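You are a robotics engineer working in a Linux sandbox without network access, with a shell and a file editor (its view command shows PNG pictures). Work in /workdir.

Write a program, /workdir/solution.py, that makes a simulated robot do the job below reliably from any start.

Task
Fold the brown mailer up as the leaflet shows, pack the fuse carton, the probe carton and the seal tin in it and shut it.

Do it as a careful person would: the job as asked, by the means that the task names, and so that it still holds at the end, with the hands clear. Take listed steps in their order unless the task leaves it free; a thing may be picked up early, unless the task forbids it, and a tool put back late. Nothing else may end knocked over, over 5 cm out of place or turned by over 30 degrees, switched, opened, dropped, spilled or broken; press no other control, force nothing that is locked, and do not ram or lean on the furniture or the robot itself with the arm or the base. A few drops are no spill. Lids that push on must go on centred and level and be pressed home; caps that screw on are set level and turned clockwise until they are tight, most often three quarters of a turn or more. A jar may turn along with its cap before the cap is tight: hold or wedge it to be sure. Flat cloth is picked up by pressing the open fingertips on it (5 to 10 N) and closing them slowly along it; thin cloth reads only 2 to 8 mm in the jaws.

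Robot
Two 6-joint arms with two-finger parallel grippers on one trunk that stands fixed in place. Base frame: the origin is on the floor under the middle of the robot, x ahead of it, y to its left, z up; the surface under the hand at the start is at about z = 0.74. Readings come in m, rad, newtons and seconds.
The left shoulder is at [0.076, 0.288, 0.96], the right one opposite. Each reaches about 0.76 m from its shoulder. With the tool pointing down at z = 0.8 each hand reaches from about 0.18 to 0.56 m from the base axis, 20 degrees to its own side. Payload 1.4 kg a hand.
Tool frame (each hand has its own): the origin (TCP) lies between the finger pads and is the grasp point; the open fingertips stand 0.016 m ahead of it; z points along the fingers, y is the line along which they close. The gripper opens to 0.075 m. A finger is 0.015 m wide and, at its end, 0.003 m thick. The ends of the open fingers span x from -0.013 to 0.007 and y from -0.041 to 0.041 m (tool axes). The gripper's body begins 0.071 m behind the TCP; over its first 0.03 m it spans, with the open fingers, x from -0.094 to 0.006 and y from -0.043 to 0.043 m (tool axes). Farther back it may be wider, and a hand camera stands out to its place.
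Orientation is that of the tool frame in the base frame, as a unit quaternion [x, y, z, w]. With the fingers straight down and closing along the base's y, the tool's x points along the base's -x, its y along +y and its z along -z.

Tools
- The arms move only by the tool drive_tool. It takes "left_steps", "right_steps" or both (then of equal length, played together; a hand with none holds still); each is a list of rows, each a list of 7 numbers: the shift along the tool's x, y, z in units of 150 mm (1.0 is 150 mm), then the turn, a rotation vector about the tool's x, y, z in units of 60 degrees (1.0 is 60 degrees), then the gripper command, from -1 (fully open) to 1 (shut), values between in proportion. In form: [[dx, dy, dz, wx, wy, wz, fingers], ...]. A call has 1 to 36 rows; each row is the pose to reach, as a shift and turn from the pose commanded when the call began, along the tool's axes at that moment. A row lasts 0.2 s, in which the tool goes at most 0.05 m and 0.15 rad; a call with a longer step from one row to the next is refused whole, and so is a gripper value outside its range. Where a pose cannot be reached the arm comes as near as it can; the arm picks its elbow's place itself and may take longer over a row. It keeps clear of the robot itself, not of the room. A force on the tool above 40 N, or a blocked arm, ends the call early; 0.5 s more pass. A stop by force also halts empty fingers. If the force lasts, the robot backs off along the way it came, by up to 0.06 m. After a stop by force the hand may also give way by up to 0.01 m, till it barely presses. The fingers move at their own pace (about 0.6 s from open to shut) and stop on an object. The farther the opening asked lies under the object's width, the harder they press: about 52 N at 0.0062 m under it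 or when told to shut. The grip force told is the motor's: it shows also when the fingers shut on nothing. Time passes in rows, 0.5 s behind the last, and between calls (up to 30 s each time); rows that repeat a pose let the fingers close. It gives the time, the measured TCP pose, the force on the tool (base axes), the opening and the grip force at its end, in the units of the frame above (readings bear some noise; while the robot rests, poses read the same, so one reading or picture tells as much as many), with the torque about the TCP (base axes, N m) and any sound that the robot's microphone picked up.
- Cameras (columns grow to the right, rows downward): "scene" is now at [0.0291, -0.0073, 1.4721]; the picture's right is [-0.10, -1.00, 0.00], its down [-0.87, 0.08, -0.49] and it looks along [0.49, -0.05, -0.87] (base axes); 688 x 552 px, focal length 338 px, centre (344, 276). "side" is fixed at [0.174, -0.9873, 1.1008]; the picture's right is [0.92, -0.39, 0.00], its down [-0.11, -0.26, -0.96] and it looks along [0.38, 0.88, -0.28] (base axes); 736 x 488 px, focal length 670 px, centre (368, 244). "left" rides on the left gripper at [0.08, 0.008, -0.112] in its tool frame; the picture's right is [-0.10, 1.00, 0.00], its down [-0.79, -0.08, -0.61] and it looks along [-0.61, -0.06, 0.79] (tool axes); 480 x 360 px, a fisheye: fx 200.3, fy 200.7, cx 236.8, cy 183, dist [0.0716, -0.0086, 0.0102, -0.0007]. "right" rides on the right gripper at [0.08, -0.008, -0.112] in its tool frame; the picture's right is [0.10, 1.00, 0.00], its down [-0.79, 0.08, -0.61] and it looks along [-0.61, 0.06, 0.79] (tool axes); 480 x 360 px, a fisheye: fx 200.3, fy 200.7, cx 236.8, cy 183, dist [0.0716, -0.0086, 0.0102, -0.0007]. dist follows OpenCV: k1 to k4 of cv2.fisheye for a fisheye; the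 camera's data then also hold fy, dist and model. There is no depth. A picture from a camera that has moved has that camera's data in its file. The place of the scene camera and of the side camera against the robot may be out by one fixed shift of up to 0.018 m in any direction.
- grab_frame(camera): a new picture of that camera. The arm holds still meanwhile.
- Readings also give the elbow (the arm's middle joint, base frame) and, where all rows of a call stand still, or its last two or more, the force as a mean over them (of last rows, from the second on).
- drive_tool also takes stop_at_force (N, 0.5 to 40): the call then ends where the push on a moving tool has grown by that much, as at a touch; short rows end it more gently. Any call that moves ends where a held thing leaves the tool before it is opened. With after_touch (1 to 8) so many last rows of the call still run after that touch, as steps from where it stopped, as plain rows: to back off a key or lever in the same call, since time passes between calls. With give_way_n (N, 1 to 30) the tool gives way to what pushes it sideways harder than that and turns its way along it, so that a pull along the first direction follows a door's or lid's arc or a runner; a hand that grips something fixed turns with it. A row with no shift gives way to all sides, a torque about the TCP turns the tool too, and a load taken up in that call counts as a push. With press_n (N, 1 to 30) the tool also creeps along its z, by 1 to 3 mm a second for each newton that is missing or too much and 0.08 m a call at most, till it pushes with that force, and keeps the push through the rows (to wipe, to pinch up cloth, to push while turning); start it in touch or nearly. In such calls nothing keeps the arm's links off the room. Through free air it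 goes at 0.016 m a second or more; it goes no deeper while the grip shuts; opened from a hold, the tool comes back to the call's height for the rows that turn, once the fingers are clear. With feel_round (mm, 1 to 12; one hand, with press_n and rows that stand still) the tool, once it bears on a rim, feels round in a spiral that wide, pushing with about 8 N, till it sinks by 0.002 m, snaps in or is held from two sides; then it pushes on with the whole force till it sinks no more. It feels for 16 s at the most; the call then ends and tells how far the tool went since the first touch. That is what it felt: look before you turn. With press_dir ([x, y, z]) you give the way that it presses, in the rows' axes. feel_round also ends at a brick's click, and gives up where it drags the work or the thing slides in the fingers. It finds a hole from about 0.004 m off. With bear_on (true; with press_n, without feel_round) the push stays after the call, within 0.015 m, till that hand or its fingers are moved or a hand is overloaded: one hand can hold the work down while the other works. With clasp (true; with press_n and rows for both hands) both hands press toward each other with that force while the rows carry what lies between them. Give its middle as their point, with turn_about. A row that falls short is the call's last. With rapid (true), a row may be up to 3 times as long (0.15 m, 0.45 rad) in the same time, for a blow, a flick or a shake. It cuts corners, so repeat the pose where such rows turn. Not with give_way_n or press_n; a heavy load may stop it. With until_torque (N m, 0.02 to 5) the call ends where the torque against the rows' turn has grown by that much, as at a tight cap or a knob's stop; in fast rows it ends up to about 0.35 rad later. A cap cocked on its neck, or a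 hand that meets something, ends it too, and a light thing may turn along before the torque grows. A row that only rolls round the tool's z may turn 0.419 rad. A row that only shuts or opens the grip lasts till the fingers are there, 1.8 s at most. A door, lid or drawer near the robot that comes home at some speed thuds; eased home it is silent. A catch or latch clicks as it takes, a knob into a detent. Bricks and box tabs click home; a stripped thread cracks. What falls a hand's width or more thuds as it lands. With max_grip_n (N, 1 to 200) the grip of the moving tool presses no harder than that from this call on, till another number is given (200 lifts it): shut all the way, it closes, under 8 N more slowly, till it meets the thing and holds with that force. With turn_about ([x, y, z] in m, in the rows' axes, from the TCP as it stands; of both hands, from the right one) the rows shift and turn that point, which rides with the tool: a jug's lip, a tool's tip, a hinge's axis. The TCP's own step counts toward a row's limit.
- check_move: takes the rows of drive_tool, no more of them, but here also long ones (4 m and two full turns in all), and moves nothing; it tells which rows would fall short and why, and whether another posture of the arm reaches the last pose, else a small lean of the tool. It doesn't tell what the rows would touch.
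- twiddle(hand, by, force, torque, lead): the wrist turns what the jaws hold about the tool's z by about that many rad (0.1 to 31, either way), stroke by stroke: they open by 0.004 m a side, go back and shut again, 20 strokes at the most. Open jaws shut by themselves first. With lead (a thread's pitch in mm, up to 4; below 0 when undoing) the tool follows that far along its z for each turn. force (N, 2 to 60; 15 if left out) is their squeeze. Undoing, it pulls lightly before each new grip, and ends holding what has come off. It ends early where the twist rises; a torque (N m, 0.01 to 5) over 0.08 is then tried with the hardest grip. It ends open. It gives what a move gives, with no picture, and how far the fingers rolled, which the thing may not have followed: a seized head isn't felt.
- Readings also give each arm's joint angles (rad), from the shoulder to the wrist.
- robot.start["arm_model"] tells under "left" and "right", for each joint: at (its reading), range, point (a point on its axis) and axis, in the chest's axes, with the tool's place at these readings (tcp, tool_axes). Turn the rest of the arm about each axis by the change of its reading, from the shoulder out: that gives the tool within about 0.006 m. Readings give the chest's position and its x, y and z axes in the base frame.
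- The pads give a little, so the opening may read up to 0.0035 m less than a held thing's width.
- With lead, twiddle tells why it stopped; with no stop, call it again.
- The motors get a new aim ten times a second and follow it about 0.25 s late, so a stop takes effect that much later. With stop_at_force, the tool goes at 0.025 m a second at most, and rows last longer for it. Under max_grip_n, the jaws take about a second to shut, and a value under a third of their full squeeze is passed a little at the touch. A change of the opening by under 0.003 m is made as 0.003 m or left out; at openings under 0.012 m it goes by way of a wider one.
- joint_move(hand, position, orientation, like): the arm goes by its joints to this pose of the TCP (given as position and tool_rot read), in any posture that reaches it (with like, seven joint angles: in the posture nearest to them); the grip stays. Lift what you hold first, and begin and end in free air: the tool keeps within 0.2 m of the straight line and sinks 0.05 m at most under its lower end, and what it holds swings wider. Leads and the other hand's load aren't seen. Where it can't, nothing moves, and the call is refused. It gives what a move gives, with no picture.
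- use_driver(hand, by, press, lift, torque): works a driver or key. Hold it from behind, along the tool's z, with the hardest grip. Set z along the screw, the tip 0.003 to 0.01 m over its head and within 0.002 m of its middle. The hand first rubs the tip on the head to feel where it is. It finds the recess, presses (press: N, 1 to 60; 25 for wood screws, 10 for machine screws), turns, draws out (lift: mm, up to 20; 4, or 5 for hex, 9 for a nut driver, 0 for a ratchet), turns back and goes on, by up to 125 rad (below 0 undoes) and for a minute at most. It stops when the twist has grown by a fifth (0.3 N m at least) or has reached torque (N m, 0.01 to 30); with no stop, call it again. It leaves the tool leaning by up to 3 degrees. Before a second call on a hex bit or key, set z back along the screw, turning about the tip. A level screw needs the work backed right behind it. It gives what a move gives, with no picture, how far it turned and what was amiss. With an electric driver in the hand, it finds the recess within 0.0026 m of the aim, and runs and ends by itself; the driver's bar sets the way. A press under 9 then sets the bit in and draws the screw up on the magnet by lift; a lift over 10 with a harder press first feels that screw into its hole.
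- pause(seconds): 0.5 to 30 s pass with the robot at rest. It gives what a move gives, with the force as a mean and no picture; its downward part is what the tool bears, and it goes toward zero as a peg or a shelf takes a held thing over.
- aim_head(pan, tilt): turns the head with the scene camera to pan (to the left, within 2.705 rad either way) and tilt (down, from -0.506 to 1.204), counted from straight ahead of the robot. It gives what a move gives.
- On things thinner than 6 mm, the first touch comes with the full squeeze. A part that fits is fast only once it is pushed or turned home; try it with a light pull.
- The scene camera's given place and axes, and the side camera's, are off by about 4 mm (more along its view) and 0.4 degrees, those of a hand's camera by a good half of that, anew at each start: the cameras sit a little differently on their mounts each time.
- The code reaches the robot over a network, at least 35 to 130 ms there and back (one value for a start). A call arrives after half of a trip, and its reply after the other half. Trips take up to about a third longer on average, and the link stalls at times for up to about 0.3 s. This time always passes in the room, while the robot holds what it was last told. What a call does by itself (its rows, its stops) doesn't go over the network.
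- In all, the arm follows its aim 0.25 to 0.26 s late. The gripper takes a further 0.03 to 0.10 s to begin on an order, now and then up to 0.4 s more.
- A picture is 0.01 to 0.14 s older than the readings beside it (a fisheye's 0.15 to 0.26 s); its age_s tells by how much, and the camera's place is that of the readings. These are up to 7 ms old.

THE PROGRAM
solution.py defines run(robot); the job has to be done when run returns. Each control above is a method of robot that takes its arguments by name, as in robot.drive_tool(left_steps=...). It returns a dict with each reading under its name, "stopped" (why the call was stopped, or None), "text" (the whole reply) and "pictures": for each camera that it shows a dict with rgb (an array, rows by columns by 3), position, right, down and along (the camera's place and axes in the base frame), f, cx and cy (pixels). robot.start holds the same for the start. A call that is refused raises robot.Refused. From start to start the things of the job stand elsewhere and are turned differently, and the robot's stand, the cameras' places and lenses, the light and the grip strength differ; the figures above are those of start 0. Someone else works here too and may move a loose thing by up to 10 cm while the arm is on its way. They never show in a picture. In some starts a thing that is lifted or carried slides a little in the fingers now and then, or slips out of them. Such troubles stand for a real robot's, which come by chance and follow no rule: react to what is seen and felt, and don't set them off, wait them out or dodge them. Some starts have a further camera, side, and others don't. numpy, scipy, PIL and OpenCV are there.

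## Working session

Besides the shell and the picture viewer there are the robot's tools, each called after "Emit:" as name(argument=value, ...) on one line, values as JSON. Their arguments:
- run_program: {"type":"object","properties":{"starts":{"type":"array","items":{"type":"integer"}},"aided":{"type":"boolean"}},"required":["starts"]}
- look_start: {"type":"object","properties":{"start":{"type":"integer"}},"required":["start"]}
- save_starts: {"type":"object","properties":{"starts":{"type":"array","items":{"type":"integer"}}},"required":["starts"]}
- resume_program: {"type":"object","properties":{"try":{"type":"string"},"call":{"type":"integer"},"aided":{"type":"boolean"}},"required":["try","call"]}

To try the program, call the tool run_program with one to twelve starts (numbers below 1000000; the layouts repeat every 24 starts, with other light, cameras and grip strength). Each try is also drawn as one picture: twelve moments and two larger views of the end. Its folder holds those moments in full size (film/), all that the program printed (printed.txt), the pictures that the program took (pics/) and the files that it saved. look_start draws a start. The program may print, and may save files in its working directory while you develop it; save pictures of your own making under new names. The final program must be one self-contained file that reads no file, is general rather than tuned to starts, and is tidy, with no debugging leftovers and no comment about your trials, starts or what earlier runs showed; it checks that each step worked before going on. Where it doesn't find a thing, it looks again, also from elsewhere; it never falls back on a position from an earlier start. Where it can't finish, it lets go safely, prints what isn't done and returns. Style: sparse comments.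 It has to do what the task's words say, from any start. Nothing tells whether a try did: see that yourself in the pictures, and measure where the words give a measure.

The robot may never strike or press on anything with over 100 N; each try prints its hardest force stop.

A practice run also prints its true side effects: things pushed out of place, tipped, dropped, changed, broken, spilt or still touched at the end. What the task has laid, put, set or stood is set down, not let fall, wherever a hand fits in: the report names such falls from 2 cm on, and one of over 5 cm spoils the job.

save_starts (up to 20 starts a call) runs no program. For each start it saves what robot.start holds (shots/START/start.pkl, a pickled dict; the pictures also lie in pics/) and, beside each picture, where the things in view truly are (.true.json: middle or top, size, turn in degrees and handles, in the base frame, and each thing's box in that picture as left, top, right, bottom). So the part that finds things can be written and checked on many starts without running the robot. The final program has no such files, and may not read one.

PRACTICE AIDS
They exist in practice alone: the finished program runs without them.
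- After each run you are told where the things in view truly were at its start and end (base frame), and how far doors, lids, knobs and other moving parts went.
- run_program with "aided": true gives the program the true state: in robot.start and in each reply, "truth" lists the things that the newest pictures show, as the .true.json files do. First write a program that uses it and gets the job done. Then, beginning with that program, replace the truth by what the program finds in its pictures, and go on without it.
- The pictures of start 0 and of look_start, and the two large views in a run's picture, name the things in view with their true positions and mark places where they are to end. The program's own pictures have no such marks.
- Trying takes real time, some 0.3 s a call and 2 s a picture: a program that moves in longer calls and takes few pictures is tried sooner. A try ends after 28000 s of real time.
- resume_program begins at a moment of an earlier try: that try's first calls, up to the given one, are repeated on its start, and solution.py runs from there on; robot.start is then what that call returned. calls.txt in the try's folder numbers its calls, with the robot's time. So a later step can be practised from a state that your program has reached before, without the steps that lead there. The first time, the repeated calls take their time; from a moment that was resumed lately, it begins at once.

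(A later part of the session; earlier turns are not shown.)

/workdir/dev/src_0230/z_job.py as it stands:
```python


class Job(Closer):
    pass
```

```bash
cd /workdir; cat dev/src/z_job.py
```

```text
PIVOT = vec(0, 55, 0)
BLANK = np.vstack([ring for _, ring in RIMS.values()])
WORK_ZONE = block((200, 600), (-365, 330), [BENCH])


class Job(Packer):
    """The job, step by step; each step is checked in pictures and repeated where it fell short."""

    station = None

    def step(self, what, act, check, tries=3):
        left = 3 * tries
        while left > 0:
            try:
                self.keep_station()
                act()
            except Moved:
                left -= 1
                continue
            except Failed as trouble:
                print(f"Trying to {what}: {trouble}.")
                self.park()
            left -= 3
            self.note(what)
            try:
                done = check()
            except Failed:
                self.park()
                done = check()
            if done:
                return
        raise Failed(f"could not {what}")

    def shows(self, arm, crease, least, low, high, **more):
        return self.look("scene", arm.name, scan={crease: (low, high)}, **more).angles[crease] >= least

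    def from_side(self, arm, **more):
        """Looks at the mailer with a hand's camera from that hand's side."""
        self.free(arm)
        self.travel(arm, aim_at(self.box.at(-arm.side * 200, -20, 160), *self.axes(arm.side, (10, 40, 190)), OPEN))
        return self.look("scene", arm.name, **more)

    def survey(self):
        self.park()
        for pan in (0.0, 0.35, -0.35, 0.0):
            self.rig.take(self.robot.aim_head(pan=pan, tilt=1.05))
            pic = self.eyes.picture("scene")
            self.box = self.box or find_blank([pic])
            self.stand = find_stand(pic) if self.stand is None else self.stand
            if self.box and self.stand is not None:
                break
        else:
            raise Failed("could not find the blank and the leaflet's stand")
        if pan:
            self.rig.take(self.robot.aim_head(pan=0.0, tilt=1.05))
        self.look(shift=20)
        self.calibrate(6)
        self.park()
        self.look()
        pic = self.pics[0]
        self.stand = next(T for T in (find_stand(pic), self.stand) if T is not None)
        near, left = find_bench(pic)
        self.limits = (near, near + 560), (apply(self.stand, BOARD[0] * EX)[1] - 40, left)
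        self.standing = stand_balls(self.stand)
        for item in self.items:
            self.seek(item)

    def clearance(self, T, things):
        """How far the flat blank keeps from things and from the robot, and its middle from the bench's near edge."""
        rim, low = apply(T, BLANK), things[things[:, 2] < BENCH + 15]
        return min(apart(balls(rim, 0), low), rim[:, 0].min() - 85, apply(T, PIVOT)[0] - self.limits[0][0] - 45)

    def first_station(self):
        return max((flat_pose(385, y, 180) for y in range(37, 120, 10)), key=lambda T: min(self.clearance(T, self.standing), 28))

    def course(self, goal, things):
        """Poses that take the flat blank to a goal, clear of things and within easy reach (A* on a lattice)."""
        def placed(cell):
            R = rot(EZ, yaw_of(goal) + 7.5 * cell[2])
            return pose(apply(goal, PIVOT) + 15 * vec(*cell[:2], 0) - R @ PIVOT, R)

        def length(cell):
            return hypot(15 * cell[0], 15 * cell[1], 25 * cell[2])

        x, y, _ = (apply(self.box.T, PIVOT) - apply(goal, PIVOT)) / 15
        queue, ways = [(0, 0, (round(x), round(y), round(wrap(yaw_of(self.box.T) - yaw_of(goal)) / 7.5)), None)], {None: []}
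        while (0, 0, 0) not in ways:
            _, cost, cell, before = heappop(queue)
            if cell in ways:
                continue
            T = placed(cell)
            ways[cell] = ways[before] + [T]
            toll = 1 + (max(0, 45 - self.clearance(T, things)) / 12) ** 2 + (hypot(*apply(T, PIVOT)[:2] - (380, 30)) / 130) ** 2
            for move in product((-1, 0, 1), repeat=3):
                after, total = (cell[0] + move[0], cell[1] + move[1], (cell[2] + move[2] + 24) % 48 - 24), cost + toll * length(move)
                if after not in ways:
                    heappush(queue, (total + length(after), total, after, cell))
        return ways[0, 0, 0]

    def clear_bench(self):
        """Sets the items aside that lie where the blank will pass or the hands will work."""
        swept = [apply(T, 1.12 * BLANK) for T in self.course(self.first_station(), self.standing)]
        zone = ConvexHull(np.vstack([WORK_ZONE] + swept)[:, :2]).equations

        def clear(item):
            return (item.corners()[:, :2] @ zone[:, :2].T + zone[:, 2]).max(1).min() > 0

        def seen_clear(item):
            self.park()
            self.seek(item)
            return clear(item)

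        for item in sorted(self.items, key=lambda item: item.T[0, 3]):
            if not clear(item):
                self.step(f"set the {item.name} aside", lambda: self.set_aside(self.known(item), zone), partial(seen_clear, item), 5)

    def known(self, item):
        if item.T is None:
            self.seek(item)
        return item

    def slide_toward(self, goal):
        """One leg of the way on which the mailer, still mostly flat, is slid to a pose."""
        start, things, (left, right) = self.box.T, self.fixtures, self.rig.arms.values()
        flat = self.box.angles["back"] < 20
        course = self.course(goal, things) if flat else swing(start, goal, PIVOT)
        shifts = [apply(T, PIVOT) - apply(start, PIVOT) for T in course]
        last = next((i for i, T in enumerate(course) if np.linalg.norm(shifts[i]) > 200 or gap(start, T)[1] > 62), len(course)) - 1
        picks = sorted({last * k // 4 for k in (4, 3, 2)}, reverse=True)
        legs = [(i, course[i], [left, right]) for i in picks]
        legs += [(i, pose(shifts[i]) @ start, arms) for i in picks for arms in ([left, right], [left], [right])]
        for i, end, arms in legs + [(last // 4, course[last // 4], [left, right])]:
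            poses = swing(start, end, PIVOT)
            need = min([18] + [self.clearance(T, things) - 4 for T in [start] + course[:i + 1]])
            if max(gap(start, end)) < 2 or flat and min(self.clearance(T, things) for T in poses) < need:
                continue
            if self.slide(poses, arms):
                return
        raise Failed("no place on the card suits the fingers")

    def bring(self, goal, near=14.0):
        """Moves the mailer to a pose by the means that suit its state."""
        def there():
            shift, turn = gap(self.box.T, goal)
            return max(shift, 3.5 * turn) < near + 4 * max(len(legs) - 4, 0)

        def leg():
            legs.append(self.box.T)
            if self.box.angles["outer+"] > 80:
                self.hold_wall(self.rig.left if self.box.angles["outer-"] > 80 else self.rig.right, 0, goal)
            else:
                self.slide_toward(goal)

        def seen_there():
            self.park()
            self.look(shift=20)
            return there()

        self.station, legs = None, []
        if not there():
            self.step("move the mailer", leg, seen_there, 10)
        self.station = goal

    def keep_station(self):
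        if self.station is not None and self.box.angles["lid"] < 30:
            shift, turn = gap(self.box.T, self.station)
            if shift > 35 or turn > 12:
                self.park()
                self.bring(self.station)

    def raise_back(self):
        """With the lid to the right: starts the front wall and the tuck flap, and folds the back wall up."""
        left, right = self.rig.arms.values()

        def start_front():
            self.hold(right, -25, -15, self.axes(-1, (-80, 50, 180)), 16)
            self.pry(left, "front", (-25, -129.3), {"front": 52}, 10, self.axes(-1, (90, 9, 180), (90, -5, 180)))

        def start_tuck():
            self.hold(left, 0, 195, self.axes(-1, (110, 55, 200)), 14)
            self.pry(right, "tuck", (0, TUCK_END), {"tuck": 46}, 10, self.axes(-1, (-90, 9, 180), (-90, -5, 180)))

        def lift_back():
            self.hold(left, 0, 20, self.axes(-1, (80, 50, 180)), 14)
            angles = np.linspace(self.box.angles["back"], 85, 12)
            way = self.get_under(right, "back", "tuck", (0, TUCK_END - 18), angles, self.axes(-1, (-90, 50, 180)), {"lid": 7})
            self.fold_along(right, way, angles, "back", 0)

        def crease_back():
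            self.hold(left, 0, -48, self.axes(-1, (73, 65, 173)), 16, self.box.but({"back": LIMIT, "front": 0}))
            keys = self.axes(-1, (-87, 73, -170), (-90, 45, 180), (-49, 26, -173))
            self.crease(right, "back", "lid", (0, 200), keys, 20, bent={"lid": self.box.angles["lid"] + 5})
            self.withdraw(left, self.box.dir(0, -25, 25))
            self.park(left)

        flaps = {"lid": 4, "tuck": 4}
        self.step("start the front wall", start_front, partial(self.shows, left, "front", 11, 0, 40), 4)
        self.step("start the tuck flap", start_tuck, partial(self.shows, right, "tuck", 11, 0, 30), 4)
        self.step("lift the back wall", lift_back, partial(self.shows, right, "back", 20, 0, 60, loose=flaps))
        self.step("fold the back wall", crease_back, partial(self.shows, right, "back", 68, 20, 100, loose=flaps))

    def turn_to_front(self):
        goal = flat_pose(440, 0, -90)

        def turned():
            self.park()
            return gap(self.look(shift=20, loose={"back": 4, "lid": 3, "front": 3}).T, goal)[1] < 25

        self.station = None
        self.step("turn the mailer", lambda: self.lead_by_tuck(self.rig.right, pose(-6 * EX) @ goal), turned, 2)
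        self.bring(goal, 22.0)

    def raise_front(self):
        left, right = self.rig.arms.values()

        def crease_front():
            self.hold(left, 0, 26, self.axes(1, (16, 31, 167)), 14, *[self.box.but({"front": a}) for a in (105, 120, 138)])
            angles = np.linspace(self.box.angles["front"], 138, 12)
            keys = self.axes(1, (97, 35, -37), (130, 65, -46), (169, 69, 36))
            self.fold_along(right, self.get_under(right, "front", "front", (69, -116), angles, keys), angles, "front", 20)

        self.step("fold the front wall", crease_front, partial(self.shows, right, "front", 55, 0, 81, loose={"back": 4}))

    def fold_ears(self, arm):
        m = -arm.side

        def fold(wall, ear):
            self.hold(self.rig.other(arm), -m * 15, 0, self.axes(m, (2, 40, 181)), 12)
            if wall == "front":
                y, end, keys = -84, 128, self.axes(m, (170, 60, -56), (158, 57, -76), (169, 40, -90))
            else:
                y, end, keys = 84, LIMIT, self.axes(m, (167, 59, -87), (131, 38, -102), (108, 29, -113))
            self.crease(arm, ear, ear, (m * 140, y), keys, 5, end, {wall: self.box.angles[wall] + 2}, 0.7)

        def folded(ear):
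            return self.from_side(arm, scan={ear: (0, 100)}, loose={"front": 3, "back": 3}).angles[ear] >= 55

        for wall in ("front", "back"):
            ear = wall + "_ear" + SIDE[m]
            self.step(f"fold the {arm.name} {wall} ear", partial(fold, wall, ear), partial(folded, ear))

    def roll_side(self, arm):
        m, other = -arm.side, self.rig.other(arm)
        outer, top, inner = list(rolled(m))[:3]
        clicks = self.rig.clicks

        def hold_floor():
            self.hold(other, -m * 15, 0, self.axes(m, (12, 37, 175)), 15, self.box, self.box.but({outer: 100, inner: 80}))

        def start():
            hold_floor()
            self.pry(arm, inner, (m * EDGE_X, 0), {inner: 46}, 9, self.axes(m, (110, 25, -90), (90, 30, -90)))

        def lift():
            hold_floor()
            angles = np.r_[np.linspace(self.box.angles[outer], 88, 10), 90, 90, 90]
            bent, widths = {inner: 11, top: np.r_[[20] * 10, 32, 44, 56]}, np.r_[[36] * 9, 32, 24, 12, 4]
            keys = self.axes(m, (168, 53, -94), (161, 50, -96), (148, 48, -103), (150, 64, -100))
            self.fold_along(arm, self.get_under(arm, outer, inner, (m * 222, 0), angles, keys, bent, widths), angles, outer, 3)
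            self.box = self.box.but({top: 26, inner: 5})

        def lifted():
            guesses = [{outer: a, top: 26 if a > 25 else 8} for a in range(0, 61, 4)]
            return self.look("scene", arm.name, guesses=guesses, loose={outer: 4, top: 2}).angles[outer] >= 30

        def unknowns():
            guesses = [{outer: a} for a in range(25, 76, 5)]
            if self.box.angles[top] > 45:
                guesses = [{outer: 88, top: 72, inner: 105}] + [{outer: a, top: 53, inner: b} for a in (42, 50, 58) for b in (22, 42, 62)]
            return dict(guesses=guesses, loose={outer: 5, inner: 8, "front": 4, "back": 4})

        def roll():
            self.free(other)
            if self.box.angles["outer" + SIDE[-m]] > 80:
                self.hold_wall(other, -m)
            else:
                self.hold_ears(other, -m)
            if self.box.angles[top] < 45:
                self.break_top(arm, m)
            if self.from_side(arm, **unknowns()).angles[outer] > 80:
                above = self.astride(arm, m, 36.0)
                self.approach(arm, above, 55 * EZ - 30 * above.T[:3, 2])
            elif not self.roll_in(arm, m):
                raise Failed("the wall stuck")
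            self.seat(arm, m)

        def locked():
            self.park()
            if self.rig.clicks >= clicks + 2:
                self.box = self.box.but(rolled(m) | {"front": 88, "back": 88})
                return self.look()
            if self.box.angles["outer" + SIDE[-m]] < 80:
                self.box = self.box.but({"front": 82, "back": 80})
            self.look(**unknowns())
            return False

        self.step(f"start the {arm.name} side", start, partial(self.shows, arm, inner, 8, 0, 40, loose={outer: 3}), 7)
        self.step(f"lift the {arm.name} side", lift, lifted)
        self.step(f"roll the {arm.name} side in", roll, locked, 4)

    def fill(self):
        def seen_packed(item):
            self.park()
            self.look()
            self.seek(item)
            return item.packed

        self.bring(flat_pose(390, 0, -90))
        for item, places in zip(self.items, ((-38, -46), (13, -8), (55, 48))):
            self.seek(item)
            self.step(f"pack the {item.name}", lambda: self.pack(self.known(item), *places), partial(seen_packed, item), 5)

    def shut(self):
        left, right = self.rig.arms.values()

        def fold_wing(arm):
            m = -arm.side
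            self.hold_wall(self.rig.other(arm), 0)
            self.look("scene", self.rig.other(arm).name)
            self.fold_wing(arm, m, self.axes(m, (175, 59, -105), (166, 65, -84), (132, 75, -78)))

        def square(wing):
            self.park()
            return self.look(scan={wing: (0, 120)}, loose={"lid": 6, "tuck": 4, wing: 6}).angles[wing] >= 90

        def tuck_in():
            self.park(right)
            if self.box.angles["lid"] < 33:
                self.lower_lid(left, self.axes(-1, (180, 45, -90)), 76)
                self.look("scene", "left", scan={"lid": (0, 60)}, loose={"tuck": 8})
            self.back_up(left, self.axes(1, (-15, 52, 180)))
            self.tuck_in(right)

        def tucked():
            if left.engaged:
                self.withdraw(left)
            guesses = [{"lid": a, "tuck": b} for a, b in ((20, 60), (32, 60), (42, 60), (50, 68), (60, 105), (70, 102), (80, 96))]
            angle = self.from_side(left, guesses=guesses, loose={"lid": 8, "tuck": 8}).angles["tuck"]
            self.park(left)
            return angle > 85

        def closed():
            self.park()
            self.look()
            angle = self.from_side(left, scan={"lid": (30, 92)}).angles["lid"]
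            self.park()
            return angle > 84

        for arm in (right, left):
            self.step(f"fold the {arm.name} wing", partial(fold_wing, arm), partial(square, "wing" + SIDE[-arm.side]))
        self.step("fold the tuck flap", lambda: self.fold_tuck(left, self.axes(-1, (180, 45, -90))),
                  partial(self.shows, left, "tuck", 48, 10, 80, loose={"lid": 8}))
        self.step("tuck the flap in", tuck_in, tucked, 4)
        self.step("press the lid shut", lambda: self.press_shut(right, self.axes(1, (140, 35, -40)), 10), closed)

    def stages(self):
        left, right = self.rig.arms.values()
        return [
            ("finding the things", self.survey),
            ("making room", self.clear_bench),
            ("placing the blank", lambda: self.bring(self.first_station())),
            ("calibrating", lambda: self.calibrate(3)),
            ("the back wall", self.raise_back),
            ("turning the mailer", self.turn_to_front),
            ("the front wall", self.raise_front),
            ("the right ears", lambda: self.fold_ears(right)),
            ("the left ears", lambda: self.fold_ears(left)),
            ("the right side", lambda: self.roll_side(right)),
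            ("the left side", lambda: self.roll_side(left)),
            ("packing", self.fill),
            ("shutting the lid", self.shut),
        ]


def run(robot):
    job = Job(robot)
    stages = job.stages()
    try:
        while stages:
            stages[0][1]()
            stages.pop(0)
        print("The mailer is folded, packed and shut.")
    except (Failed, robot.Refused) as trouble:
        print(f"Stopped: {trouble}. Not done: {', '.join(name for name, _ in stages)}.")
        try:
            job.park()
        except (Failed, robot.Refused):
            print("The hands could not be taken back.")
```

```bash
cd /workdir; cat dev/src/e_motion.py; cat dev/src/b_card.py
```

```text
STIFFNESS = 1000 * vec(75, 75, 75, 12, 11.5, 10.5)
FRICTION = np.radians([0.15, 0.42, 0.38, 0.33, 0.28, 0.25])
FLEX = np.radians([0.06, 0.06, 0.06, 0.3, 0.3, 0.3]) / 1000
MASSES, USUAL_WEIGHT = vec(1.2, 0.9, 0.45, 0.4, 0.9), vec(0, 9300, 5100, 400, 0, 0)
TIP = vec(-3, 0, 16)
OPEN = 75.0
ROW = 0.2


class Failed(Exception):
    pass


class Moved(Failed):
    """The thing that a hand was making for is no longer where it was."""


class Aim:
    """Where a tool should truly be, its opening, and the force it should exert at a point of it."""

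    def __init__(self, T, width, force=(0, 0, 0), point=TIP, torque=(0, 0, 0)):
        self.T, self.width = T, width
        self.force, self.point, self.torque = vec(*force), vec(*point), vec(*torque)

    def but(self, **changes):
        return Aim(**(vars(self) | changes))

    def shifted(self, by):
        return self.but(T=pose(by) @ self.T)

    def spot(self):
        return apply(self.T, self.point)

    def toward(self, other, t):
        R = blend(self.T, other.T, t)[:3, :3]
        a, b = apply(self.T, other.point), other.spot()
        mixed = {k: (1 - t) * vars(self)[k] + t * vars(other)[k] for k in ("width", "force", "point", "torque")}
        return Aim(pose(a + t * (b - a) - R @ other.point, R), **mixed)


def aim_at(place, R, width, point=TIP, force=(0, 0, 0)):
    return Aim(pose(place - R @ vec(*point), R), width, force, point)


class Arm:
    """One arm, with what separates its readings and commands from where it truly is."""

    def __init__(self, name, start):
        self.name = name
        self.chain = Chain(start["arm_model"][name], start["chest position"])
        self.side = self.chain.side
        self.offset, self.lead = np.zeros(6), np.zeros(6)
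        self.read(start)
        self.commanded = self.chain.fk(self.read_q)
        self.aim, self.unsure = Aim(self.T, self.width), False
        self.engaged, self.cargo = False, None
        self.mount = inv(self.commanded) @ Picture(name, start["pictures"][name]).T

    def read(self, reply):
        def value(key):
            return np.array(reply.get(f"{self.name}_mean {key}", reply[f"{self.name}_{key}"]))

        self.read_q = self.chain.ik(pose(1000 * value("position"), Rotation.from_quat(value("tool_rot")).as_matrix()))
        if self.read_q is None:
            self.read_q = value("joint angles")[Chain.USED]
        self.width, self.squeeze = 1000 * float(value("width")), float(value("gripper_force"))
        self.felt = np.r_[value("force"), 1000 * value("torque")]

    def error(self, q, load):
        T, points, dirs = self.chain.links(q)
        centres = np.vstack([(points[1:3] + points[2:4]) / 2, points[4:], apply(T, (-35, 0, -90))])
        moments = MASSES * (centres - points[:, None]).transpose(2, 0, 1) * np.triu(np.ones((6, 5)), -1)
        weight = 9.81 * (dirs[:, 1] * moments[0].sum(1) - dirs[:, 0] * moments[1].sum(1))
        return self.offset + FLEX * (weight - USUAL_WEIGHT - load)

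    def load(self):
        """The joint torques with which the arm pushes on things."""
        q = self.chain.ik(self.commanded)
        return np.zeros(6) if q is None else STIFFNESS * (q - self.lead - self.read_q)

    @property
    def q(self):
        return self.read_q + self.error(self.read_q, self.load())

    @property
    def T(self):
        return self.chain.fk(self.q)

    def spot(self, point=None):
        return apply(self.T, self.aim.point if point is None else point)

    def push(self):
        """The force that the fingertips exert."""
        J = self.chain.jacobian(self.q, self.aim.point)[1][:3]
        return np.linalg.lstsq(J.T / FRICTION[:, None] / STIFFNESS[:, None], self.load() / FRICTION / STIFFNESS, None)[0]

    def reaches(self, aim):
        q = self.chain.ik(aim.T)
        return q is not None and self.chain.slack(q) > 1

    def shape(self):
        return Shape(self.chain, self.q, self.width)

    def resync(self):
        load = -self.chain.jacobian(self.read_q)[1].T @ self.felt
        self.commanded, self.lead = self.chain.fk(self.read_q + load / STIFFNESS), np.zeros(6)
        self.aim, self.unsure = Aim(self.T, self.aim.width, point=self.aim.point), True

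    def commands(self, aims):
        """For each aim, the lead that overcomes the joints' friction and the pose to command."""
        out, lead, before = [], self.lead, self.chain.ik(self.aim.T)
        for aim in aims:
            q = self.chain.ik(aim.T)
            if q is None:
                raise Failed(f"a place is out of the {self.name} arm's reach")
            if before is not None:
                lead = np.clip(lead + 1.5 * (q - before), -FRICTION, FRICTION)
            load = self.chain.jacobian(q, aim.point)[1].T @ np.r_[aim.force, aim.torque]
            before, q = q, q - self.error(q, load) + load / STIFFNESS + lead
            out.append((aim, lead, self.chain.fk(np.clip(q, self.chain.low + 0.01, self.chain.high - 0.01))))
        return out

    def timed(self, way, speed, spin):
        """The aims from the present one on, the share of the time at which each is due, and the rows needed."""
        aims = [self.aim] + list(way)
        cost = [0.0]
        for a, b in zip(aims, aims[1:]):
            d, turn = gap(a.T, b.T)
            push = np.linalg.norm(a.force - b.force)
            cost.append(cost[-1] + max(d / speed, turn / spin, push / 12, abs(a.width - b.width) / 120, 0.01) / ROW)
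        return aims, np.array(cost) / cost[-1], cost[-1]


def along(aims, marks, t):
    i = int(np.clip(np.searchsorted(marks, t) - 1, 0, len(aims) - 2))
    return aims[i].toward(aims[i + 1], (t - marks[i]) / (marks[i + 1] - marks[i]))


def find_path(start, goal, free, low, high):
    """Joint postures from start to goal with free straight ways between them (RRT-Connect)."""
    weight = vec(450, 450, 300, 260, 200, 130)
    rng = np.random.default_rng(0)

    def advance(a, b):
        n = 1 + int(np.linalg.norm((b - a) * weight) / 14)
        for i in range(1, n + 1):
            if not free(a + (b - a) * i / n):
                return a + (b - a) * max(i - 2, 0) / n, False
        return b, True

    if advance(start, goal)[1]:
        return [start, goal]
    trees = [([start], [None]), ([goal], [None])]

    def grow(tree, q):
        i = int(np.argmin(np.linalg.norm((np.array(tree[0]) - q) * weight, axis=1)))
        end, arrived = advance(tree[0][i], q)
        tree[0].append(end)
        tree[1].append(i)
        return end, arrived

    def branch(tree, i):
        return [] if i is None else branch(tree, tree[1][i]) + [tree[0][i]]

    for k in range(400):
        spread = vec(0.5, 0.35, 0.35, 0.5, 0.5, 0.6) * (0.5 + k / 200)
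        q = start + (goal - start) * rng.random() + spread * (rng.standard_normal(6) - vec(0, 0.7, 0.3, 0, 0, 0))
        end, _ = grow(trees[k % 2], np.clip(q, low, high))
        if grow(trees[1 - k % 2], end)[1]:
            break
    else:
        return None
    path = branch(trees[0], len(trees[0][0]) - 1) + branch(trees[1], len(trees[1][0]) - 1)[-2::-1]
    for _ in range(25):
        if len(path) < 3:
            break
        i, j = np.sort(rng.choice(len(path) - 1, 2, replace=False))
        a, b = (path[k] + (path[k + 1] - path[k]) * rng.random() for k in (i, j))
        if advance(a, b)[1]:
            path = path[:i + 1] + [a, b] + path[j + 1:]
    return path


class Rig:
    """Moves the two arms."""

    def __init__(self, robot):
        self.robot = robot
        self.arms = {name: Arm(name, robot.start) for name in HANDS}
        self.left, self.right = self.arms.values()
        self.clicks, self.recovering = 0, False

    def other(self, arm):
        return self.right if arm is self.left else self.left

    def take(self, reply):
        self.clicks += sum(line.count("click") for line in reply["text"].splitlines() if line.startswith("heard"))
        for arm in self.arms.values():
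            arm.read(reply)
        return reply

    def move(self, ways, speed=150.0, spin=36.0, still=1, resume=2, **options):
        """Leads each arm through its aims; tells whether the move ran to its end."""
        timed = {arm: arm.timed(way, speed, spin) for arm, way in ways.items()}
        pace = np.ones(int(np.ceil(max(rows for _, _, rows in timed.values()))))
        times = np.cumsum(np.r_[0.4, pace, 0.4, 0.15] if speed > 60 else pace)
        plan = {}
        for arm, (aims, marks, _) in timed.items():
            shares = times / times[-1]
            if len(aims) > 2 and len(ways) > 1:
                shares = np.interp(shares, np.linspace(0, 1, len(marks)), marks)
            plan[arm] = arm.commands([along(aims, marks, t) for t in shares])
            plan[arm] += plan[arm][-1:] * still
        return self.play(plan, resume, options)

    def play(self, plan, resume, options):
        """Sends planned commands, and takes them up again where card that left the jaws has ended a call."""
        last, steps = {arm: arm.commanded for arm in plan}, {arm: [] for arm in plan}
        for row in zip(*plan.values()):
            jumps = [gap(last[arm], T) for arm, (_, _, T) in zip(plan, row)]
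            n = max(int(max(d / 48, turn / 8.3)) + 1 for d, turn in jumps)
            for arm, (aim, lead, T) in zip(plan, row):
                steps[arm] += [(aim, lead, blend(last[arm], T, (k + 1) / n)) for k in range(n)]
                last[arm] = T
        total = max(map(len, steps.values()))
        for part in np.array_split(np.arange(total), int(np.ceil(total / 36))):
            text = self.drive({arm: [steps[arm][i] for i in part] for arm in plan}, options)
            if text is None:
                continue
            self.recover(plan)
            slipped = re.search(r"stopped in row (\d+).*held thing", text)
            if not (slipped and resume):
                return False
            first = part[0] + min(max(int(slipped[1]) - 2, 0), len(part) - 1)
            return self.play({arm: own[first:] for arm, own in steps.items()}, resume - 1, options)
        return True

    def drive(self, steps, options):
        """One call of the arms; gives the reply's text if it fell short."""
        rows = {}
        for arm, own in steps.items():
            relative = [(inv(arm.commanded) @ T, aim.width) for aim, _, T in own]
            rows[arm.name + "_steps"] = [
                [*map(float, T[:3, 3] / 150), *map(float, logm(T[:3, :3]) * 3 / np.pi),
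                 float(np.clip(1 - 2 * width / OPEN, -1, 1))] for T, width in relative]
            arm.aim, arm.lead, arm.commanded = own[-1]
        reply = self.take(self.robot.drive_tool(**rows, **options))
        return reply["text"] if reply["stopped"] or "out of reach" in reply["text"] else None

    def recover(self, moving):
        """A call that falls short resets both arms' commands, so a hand that was pressing has to press anew."""
        self.take(self.robot.pause(seconds=0.8))
        for arm in self.arms.values():
            aim = arm.aim
            arm.resync()
            if arm not in moving and np.linalg.norm(aim.force) > 1 and not self.recovering:
                self.recovering = True
                self.move({arm: [aim.shifted((arm.spot() - aim.spot()) * (1, 1, 0))]}, speed=40)
                self.recovering = False

    def settle(self, arm):
        """Makes the robot's commanded pose exactly the one that is kept here, in free air."""
        turn = Rotation.from_matrix(arm.commanded[:3, :3]).as_quat()
        try:
            self.take(self.robot.joint_move(hand=arm.name, position=(arm.commanded[:3, 3] / 1000).tolist(),
                                            orientation=turn.tolist(), like=np.insert(arm.read_q, 2, 0).tolist()))
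            arm.unsure = False
        except self.robot.Refused:
            pass

    def route(self, arm, goal, things, margin=15.0):
        """Aims that lead to the goal clear of the furniture, the other arm and the given sets of balls."""
        chain, width = arm.chain, max(arm.width, goal.width)
        groups = things + [self.other(arm).shape().balls() + (0, 0, 0, 15)]

        def room(q):
            shape = Shape(chain, q, width)
            least = vec(shape.from_furniture(), *map(shape.from_balls, groups))
            if arm.cargo is None:
                return least
            cargo = balls(apply(shape.T, arm.cargo[:, :3]), arm.cargo[0, 3])
            return np.minimum(least, [(cargo[:, 2] - cargo[:, 3]).min() - BENCH] + [apart(cargo, group) for group in groups])

        start, end = chain.ik(arm.aim.T), chain.ik(goal.T)
        if start is None or end is None or chain.slack(end) < 0:
            return None
        ends = [(chain.fk(q), np.minimum(room(q), margin) - 1.5) for q in (start, end)]

        def free(q):
            T = chain.fk(q)
            need = np.minimum(*[least + 0.15 * gap(T, near)[0] for near, least in ends])
            return np.all(room(q) > np.minimum(need, margin))

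        low, high = chain.low + 0.06, chain.high - 0.06
        low[[2, 4]], high[4] = (0.55, 0.3), np.pi - 0.3
        path = find_path(start, end, free, low, high)
        if path is None:
            return None
        postures = [a + (b - a) * t for a, b in zip(path, path[1:])
                    for t in np.linspace(0, 1, 2 + int(np.abs(b - a).max() / 0.03))[1:]]
        widths = np.linspace(arm.aim.width, goal.width, len(postures) + 1)[1:]
        return [Aim(chain.fk(q), w) for q, w in zip(postures[:-1], widths)] + [goal]

    def travel(self, arm, goal, things, margin=15.0):
        for _ in range(3):
            way = self.route(arm, goal, things, margin) or self.route(arm, goal, things, margin / 3)
            if way is None:
                break
            if self.move({arm: way}, speed=220, spin=40):
                if arm.unsure:
                    self.settle(arm)
                return
        raise Failed(f"the {arm.name} arm finds no free way")


# The mailer's frame: origin under the middle of its floor, x toward its right wall, y toward its lid.
HALF = 1.5
FLOOR_X, FLOOR_Y, WALL = 98.4, 61.5, 68.0
EAR_X, LID_X, LID_Y, TUCK_Y = 95.0, 87.0, 129.4, 249.1
TOP_X, INNER_X, EDGE_X, TUCK_END = 166.4, 173.2, 240.2, 313.0
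SIDE = {1: "+", -1: "-"}


def both_sides(half):
    return half + [(-x, y) for x, y in half[::-1]]


def make_panels():
    """name: (parent, point on the crease, outward direction, outline)"""
    notch = [(10, -129.3), (8.7, -124.3), (5, -120.6), (1, -119.4)]
    tuck = [(83, TUCK_Y), (83, 295), (81, 303), (76, 309.5), (67, TUCK_END)]
    panels = {
        "floor": (None, (0, 0), (0, 0), both_sides([(FLOOR_X, -FLOOR_Y), (FLOOR_X, FLOOR_Y)])),
        "front": ("floor", (0, -FLOOR_Y), (0, -1), both_sides([(EAR_X, -FLOOR_Y), (EAR_X, -129.3)] + notch)),
        "back": ("floor", (0, FLOOR_Y), (0, 1), both_sides([(EAR_X, FLOOR_Y), (EAR_X, LID_Y)])),
        "lid": ("back", (0, LID_Y), (0, 1), both_sides([(LID_X, LID_Y), (LID_X, TUCK_Y)])),
        "tuck": ("lid", (0, TUCK_Y), (0, 1), both_sides(tuck)),
    }
    ear = [(EAR_X, 64.5), (149, 64.5), (153, 68), (153, 113), (131, 125.5), (EAR_X, 128)]
    wing = [(LID_X, 132), (100, 136), (115, 145), (135, 166), (147, 187), (147, 225), (LID_X, 244)]
    outer = [(FLOOR_X, -62.5), (TOP_X, -62.5), (TOP_X, 62.5), (FLOOR_X, 62.5)]
    top = [(TOP_X, -58.5), (INNER_X, -58.5), (INNER_X, 58.5), (TOP_X, 58.5)]
    inner = [(INNER_X, 58.5), (EDGE_X, 56), (EDGE_X, 44), (242.7, 43), (242.7, 21), (EDGE_X, 20)]
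    inner = inner + [(x, -y) for x, y in inner[::-1]]
    for s, tag in ((1, "+"), (-1, "-")):
        for name, parent, x, outline in (
            ("front_ear", "front", EAR_X, [(x, -y) for x, y in ear]),
            ("back_ear", "back", EAR_X, ear),
            ("wing", "lid", LID_X, wing),
            ("outer", "floor", FLOOR_X, outer),
            ("top", "outer" + tag, TOP_X, top),
            ("inner", "top" + tag, INNER_X, inner),
        ):
            panels[name + tag] = (parent, (s * x, 0), (s, 0), [(s * u, v) for u, v in outline])
    return panels


PANELS = make_panels()
CREASES = [name for name in PANELS if name != "floor"]


def crease_line(name):
    _, point, out, _ = PANELS[name]
    return vec(*point, HALF), cross(vec(*out, 0), EZ)


def crease_length(name):
    return np.ptp(np.array(PANELS[name][3]) @ crease_line(name)[1][:2])


def lineage(name):
    return [] if name == "floor" else lineage(PANELS[name][0]) + [name]


def offspring(name):
    return [other for other in CREASES if name in lineage(other)]


class Mailer:
    """Where the mailer is and how far each crease is folded."""

    def __init__(self, T, angles=None):
        self.T = T.copy()
        self.angles = dict.fromkeys(CREASES, 0.0) | (angles or {})

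    def but(self, angles=None, T=None):
        return Mailer(self.T if T is None else T, self.angles | (angles or {}))

    def frames(self):
        frames = {"floor": self.T}
        for name in CREASES:
            frames[name] = frames[PANELS[name][0]] @ turn_about(*crease_line(name), self.angles[name])
        return frames

    def at(self, x, y, z=0.0):
        return apply(self.T, (x, y, z))

    def on(self, panel, x, y, z=0.0):
        """Where a point of the flat blank is now."""
        return apply(self.frames()[panel], (x, y, z))

    def dir(self, x, y, z=0.0):
        return self.T[:3, :3] @ vec(x, y, z)


def make_rims(step):
    """Points along each panel's rim with their tangents and outward normals, in the flat blank."""
    rims = {}
    for name, (_, _, _, outline) in PANELS.items():
        outline = np.array(outline, float)
        if cv2.contourArea(outline.astype(np.float32), True) < 0:
            outline = outline[::-1]
        rows = []
        for a, b in zip(outline, np.roll(outline, -1, axis=0)):
            length = np.linalg.norm(b - a)
            n, t = int(round(length / step)), (b - a) / length
            rows += [[*(a + (b - a) * (i + 0.5) / n), HALF, *t, 0, t[1], -t[0], 0] for i in range(n)]
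        ring = resample(outline, 12)
        rims[name] = (np.array(rows), np.column_stack([ring, np.full(len(ring), HALF)]))
    return rims


RIMS = make_rims(5.0)
```

View /workdir/runs/058_start11/film.png

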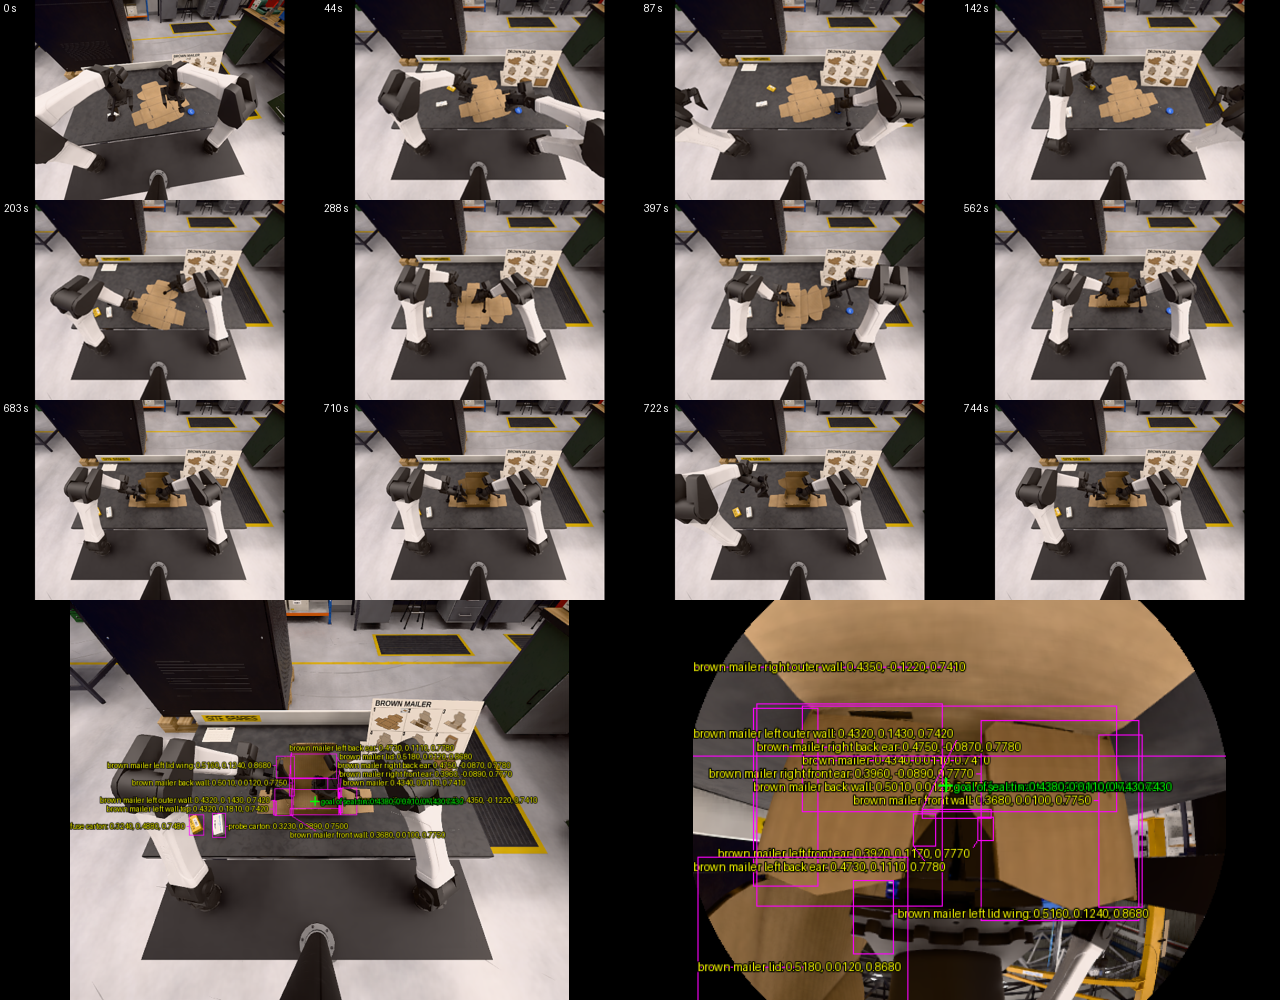

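```bash
cd /workdir; grep -n -A32 "def hold_ears" dev/src_0720/h_fold.py; for r in runs/049_* runs/052_* runs/055_*; do echo $r; grep -n "ears held\|ears .* box\|held box" $r/out.txt | grep box | cut -c1-200 | head -4; done
```

```text
247:    def hold_ears(self, arm, m, stance, out=44.0, force=11.0):
248-        """Lays a finger across each ear of one side and draws them down and together, which rights both walls."""
249-        edge = np.interp(out, (36, 58), (125.5, 113))
250-        R, way = self.axes(-m, stance)[0], []
251-        for t in np.linspace(0, 1, 4):
252-            box = self.box.but({wall: self.box.angles[wall] * (1 - t) + 93 * t for wall in ("front", "back")})
253-            a, b = (box.on(wall + "_ear" + SIDE[m], m * (EAR_X + out), side * edge, HALF) for wall, side in (("front", -1), ("back", 1)))
254-            way.append(aim_at((a + b) / 2, R, min((b - a) @ box.dir(0, 1) - 7, OPEN), (6, 0, 0), -(0.6 + 0.4 * t) * force * EZ))
255-        self.approach(arm, way[0], 30 * EZ)
256-        self.move(arm, way[0].but(force=(0, 0, 0)), way[0], speed=20)
257-        self.note("on ears", arm)
258-        self.move(arm, *way[1:], speed=8, still=3)
259-        self.note("ears held", arm)
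260-        self.box = box.but({"front": 90, "back": 90})
261-
262-    def grip(self, arm, force):
263-        self.rig.move({arm: [arm.aim.but(width=0.0)]}, speed=50, still=6, max_grip_n=force)
264-
265-    def let_go(self, arm, width):
266-        self.rig.move({arm: [arm.aim.but(width=width)]}, speed=50, still=2, max_grip_n=200)
267-
268-    def lead_by_tuck(self, arm, goal):
269-        """Takes the upright tuck flap in the jaws and slides the mailer to a pose by it."""
270-        m = arm.side
271-        hand = pose((-m * 62, 292, HALF), axes(vec(m * sind(57), -cosd(57), 0), vec(-m * cosd(57), -sind(57), 0)))
272-        boxes = [self.box.but(T=T) for T in swing(self.box.T, goal)]
273-        way = [Aim(box.frames()["tuck"] @ hand, 0.0) for box in boxes]
274-        self.approach(arm, way[0].but(width=50.0), -55 * way[0].T[:3, 2])
275-        self.grip(arm, 20)
276-        self.move(arm, *way[1:], speed=90)
277-        self.box = boxes[-1]
278-        self.let_go(arm, 50.0)
279-        self.withdraw(arm, -55 * arm.aim.T[:3, 2])
runs/049_start0
156:[366] ears held box [445, -4, 741] -90.0 0 back_ear-=82 front_ear-=83 inner+=6 top+=8 back=85 front=85
runs/049_start11
runs/049_start16
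runs/049_start17
195:[413] ears held box [434, 1, 741] -91.0 0 back_ear-=81 front_ear-=82 inner+=4 top+=10 back=85 front=85
runs/049_start20
runs/049_start23
201:[432] ears held box [441, -5, 741] -92.0 0 back_ear-=79 front_ear-=82 inner+=5 top+=9 back=88 front=86
runs/049_start8
runs/049_start9
runs/052_start11
186:[420] ears held box [436, 6, 741] -90.0 0 front_ear-=83 back_ear-=84 inner+=6 top+=10 front=84 back=82
224:[473] ears held box [439, 10, 741] -90.0 0 back_ear-=81 front_ear-=85 back=92 front=70 tuck=20 back_ear+=88
runs/052_start13
runs/052_start15
runs/052_start16
190:[434] ears held box [441, 10, 741] -88.0 0 back_ear-=84 front_ear-=84 inner+=5 top+=11 back=83 front=84
228:[487] ears held box [445, 11, 741] -89.0 0 back_ear-=83 front_ear-=86 back=91 front=71 tuck=18 back_ear+=88
runs/052_start18
runs/052_start2
159:[371] ears held box [448, -5, 741] -90.0 0 front_ear-=81 back_ear-=83 inner+=5 top+=9 front=84 back=83
runs/052_start20
147:[345] ears held box [446, 2, 741] -89.0 0 front_ear-=81 back_ear-=84 inner+=5 top+=10 front=83 back=82
186:[403] ears held box [448, 5, 741] -89.0 0 back_ear-=84 front_ear-=84 back=91 front=72 tuck=17 back_ear+=88
runs/052_start23
193:[434] ears held box [445, 2, 741] -90.0 0 front_ear-=81 back_ear-=80 inner+=5 top+=10 front=85 back=83
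231:[487] ears held box [449, 3, 742] -88.0 0 back_ear-=78 front_ear-=82 back=87 front=88 lid=-1 tuck=19 front_ear+=85
283:[571] ears held box [440, -19, 741] -84.0 0 back_ear-=64 front_ear-=52 front=66 back=78 back_ear+=73 front_ear+=65
runs/052_start4
166:[381] ears held box [433, -2, 741] -91.0 0 front_ear-=81 back_ear-=85 inner+=7 top+=10 front=84 back=85
runs/052_start7
190:[429] ears held box [441, 0, 741] -90.0 0 front_ear-=81 back_ear-=80 inner+=6 top+=12 front=84 back=82
228:[482] ears held box [444, 1, 742] -90.0 0 back_ear-=79 front_ear-=83 back=90 front=71 tuck=19 back_ear+=87
runs/052_start8
172:[394] ears held box [435, 2, 741] -89.0 0 back_ear-=85 front_ear-=84 inner+=4 top+=11 back=86 front=85 wing+=-1
runs/052_start9
185:[421] ears held box [446, 8, 741] -89.0 0 front_ear-=81 back_ear-=83 inner+=5 top+=9 front=83 back=82
224:[479] ears held box [457, 19, 742] -84.0 0 back_ear-=79 front_ear-=79 back=92 front=74 tuck=20 back_ear+=89
runs/055_start11
166:[383] ears held box [438, 11, 742] -90.0 0 back_ear-=77 front_ear-=71 inner+=12 top+=4 back=92 front=81
171:[395] ears held box [437, 10, 742] -89.0 0 front_ear-=68 back_ear-=76 inner+=12 top+=4 front=92 back=80
182:[416] ears held box [447, 14, 741] -85.0 0 front_ear-=74 back_ear-=76 front=92 back=78 front_ear+=88 tuck=20
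187:[428] ears held box [449, 14, 741] -86.0 0 front_ear-=75 back_ear-=75 front=92 back=79 lid=-1 front_ear+=88 tuck=20
runs/055_start12
162:[372] ears held box [451, -2, 741] -89.0 0 back_ear-=80 front_ear-=80 inner+=14 top+=2 back=92 front=90
201:[432] ears held box [458, 4, 741] -88.0 0 front_ear-=77 back_ear-=84 front=92 back=79 lid=-1 front_ear+=88 tuck=17
206:[444] ears held box [463, 4, 741] -90.0 0 front_ear-=78 back_ear-=84 front=92 back=79 front_ear+=88 tuck=17
274:[554] ears held box [459, -27, 741] -65.0 0 front_ear-=80 back_ear-=84 front=92 back=79 front_ear+=88 tuck=17
runs/055_start13
runs/055_start15
173:[401] ears held box [436, 5, 741] -90.0 0 front_ear-=78 back_ear-=79 inner+=16 top+=3 front=92 back=83
178:[413] ears held box [437, 5, 741] -91.0 0 front_ear-=80 back_ear-=78 inner+=16 top+=3 front=92 back=79
189:[434] ears held box [440, 5, 741] -90.0 0 front_ear-=80 back_ear-=78 front=92 back=79 lid=-1 front_ear+=88 tuck=20
194:[446] ears held box [442, 4, 741] -91.0 0 front_ear-=80 back_ear-=76 front=92 back=79 front_ear+=88 tuck=20
runs/055_start16
156:[366] ears held box [442, 13, 741] -89.0 0 back_ear-=77 front_ear-=81 inner+=15 top+=2 back=92 front=92
168:[387] ears held box [451, 16, 741] -87.0 0 front_ear-=85 back_ear-=81 front=92 back=78 front_ear+=88 tuck=18
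173:[399] ears held box [451, 15, 741] -87.0 0 back_ear-=79 front_ear-=83 back=92 front=84 tuck=18 back_ear+=88
runs/055_start18
148:[349] ears held box [451, 7, 741] -90.0 0 back_ear-=80 front_ear-=81 inner+=14 top+=3 back=92 front=84
153:[361] ears held box [452, 6, 741] -90.0 0 front_ear-=82 back_ear-=80 inner+=14 top+=3 front=92 back=80
164:[382] ears held box [455, 5, 741] -90.0 0 front_ear-=81 back_ear-=79 front=92 back=79 front_ear+=88 tuck=18
169:[394] ears held box [455, 5, 741] -90.0 0 back_ear-=77 front_ear-=82 back=92 front=84 tuck=18 back_ear+=88
runs/055_start19
165:[383] ears held box [441, 3, 742] -90.0 0 back_ear-=77 front_ear-=77 inner+=15 top+=3 back=92 front=92
177:[404] ears held box [450, 7, 741] -86.0 0 front_ear-=80 back_ear-=80 front=92 back=79 lid=-1 front_ear+=88 tuck=19
182:[416] ears held box [451, 7, 741] -87.0 0 back_ear-=79 front_ear-=81 back=92 front=82 tuck=19 back_ear+=88
runs/055_start20
153:[353] ears held box [443, 4, 742] -90.0 0 back_ear-=79 front_ear-=79 inner+=13 top+=3 back=92 front=91
164:[374] ears held box [458, 16, 741] -84.0 0 front_ear-=83 back_ear-=81 front=92 back=78 lid=-1 front_ear+=88 tuck=18
169:[386] ears held box [459, 15, 741] -84.0 0 back_ear-=80 front_ear-=83 back=92 front=90 tuck=18 back_ear+=88
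181:[407] ears held box [462, 15, 741] -84.0 0 front_ear-=83 back_ear-=81 front=92 back=78 lid=-1 front_ear+=88 tuck=18
runs/055_start23
173:[399] ears held box [445, 0, 741] -91.0 0 back_ear-=77 front_ear-=78 inner+=13 top+=3 back=92 front=86
178:[411] ears held box [445, 0, 741] -91.0 0 front_ear-=78 back_ear-=78 inner+=13 top+=3 front=92 back=79
189:[432] ears held box [460, 7, 741] -85.0 0 front_ear-=80 back_ear-=77 front=92 back=78 front_ear+=88 tuck=20
194:[444] ears held box [462, 5, 741] -85.0 0 front_ear-=78 back_ear-=76 front=92 back=79 front_ear+=88 tuck=20
runs/055_start4
172:[399] ears held box [442, -1, 741] -91.0 0 back_ear-=78 front_ear-=63 inner+=14 top+=2 back=92 front=72
177:[411] ears held box [441, -1, 742] -90.0 0 front_ear-=53 back_ear-=77 inner+=13 front=93 back=82 top+=2
199:[450] ears held box [443, -4, 741] -88.0 0 front_ear-=14 back_ear-=74 front=76 back=82 lid=4 back_ear+=79 front_ear+=50
204:[462] ears held box [452, -6, 741] -86.0 0 front_ear-=12 back_ear-=71 front=74 back=82 lid=4 back_ear+=78 front_ear+=50
runs/055_start7
184:[418] ears held box [437, -1, 741] -90.0 0 back_ear-=78 front_ear-=82 inner+=14 top+=1 back=92 front=90
196:[439] ears held box [450, 9, 741] -85.0 0 front_ear-=83 back_ear-=82 front=92 back=78 lid=-1 front_ear+=88 tuck=20
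201:[451] ears held box [451, 7, 741] -85.0 0 front_ear-=81 back_ear-=80 front=92 back=80 lid=-1 front_ear+=88 tuck=20
212:[472] ears held box [454, 6, 741] -86.0 0 front_ear-=82 back_ear-=80 front=92 back=78 lid=-1 front_ear+=88 tuck=20
runs/055_start9
207:[461] ears held box [445, 4, 741] -90.0 0 back_ear-=80 front_ear-=82 inner+=14 top+=2 back=92 front=85
212:[473] ears held box [445, 4, 741] -89.0 0 front_ear-=80 back_ear-=79 inner+=14 top+=2 front=92 back=84
223:[494] ears held box [445, 4, 741] -89.0 0 front_ear-=81 back_ear-=79 front=92 back=80 lid=-1 tuck=19 front_ear+=88
228:[506] ears held box [445, 4, 741] -89.0 0 front_ear-=81 back_ear-=76 front=92 back=82 lid=-1 tuck=19 front_ear+=88
```

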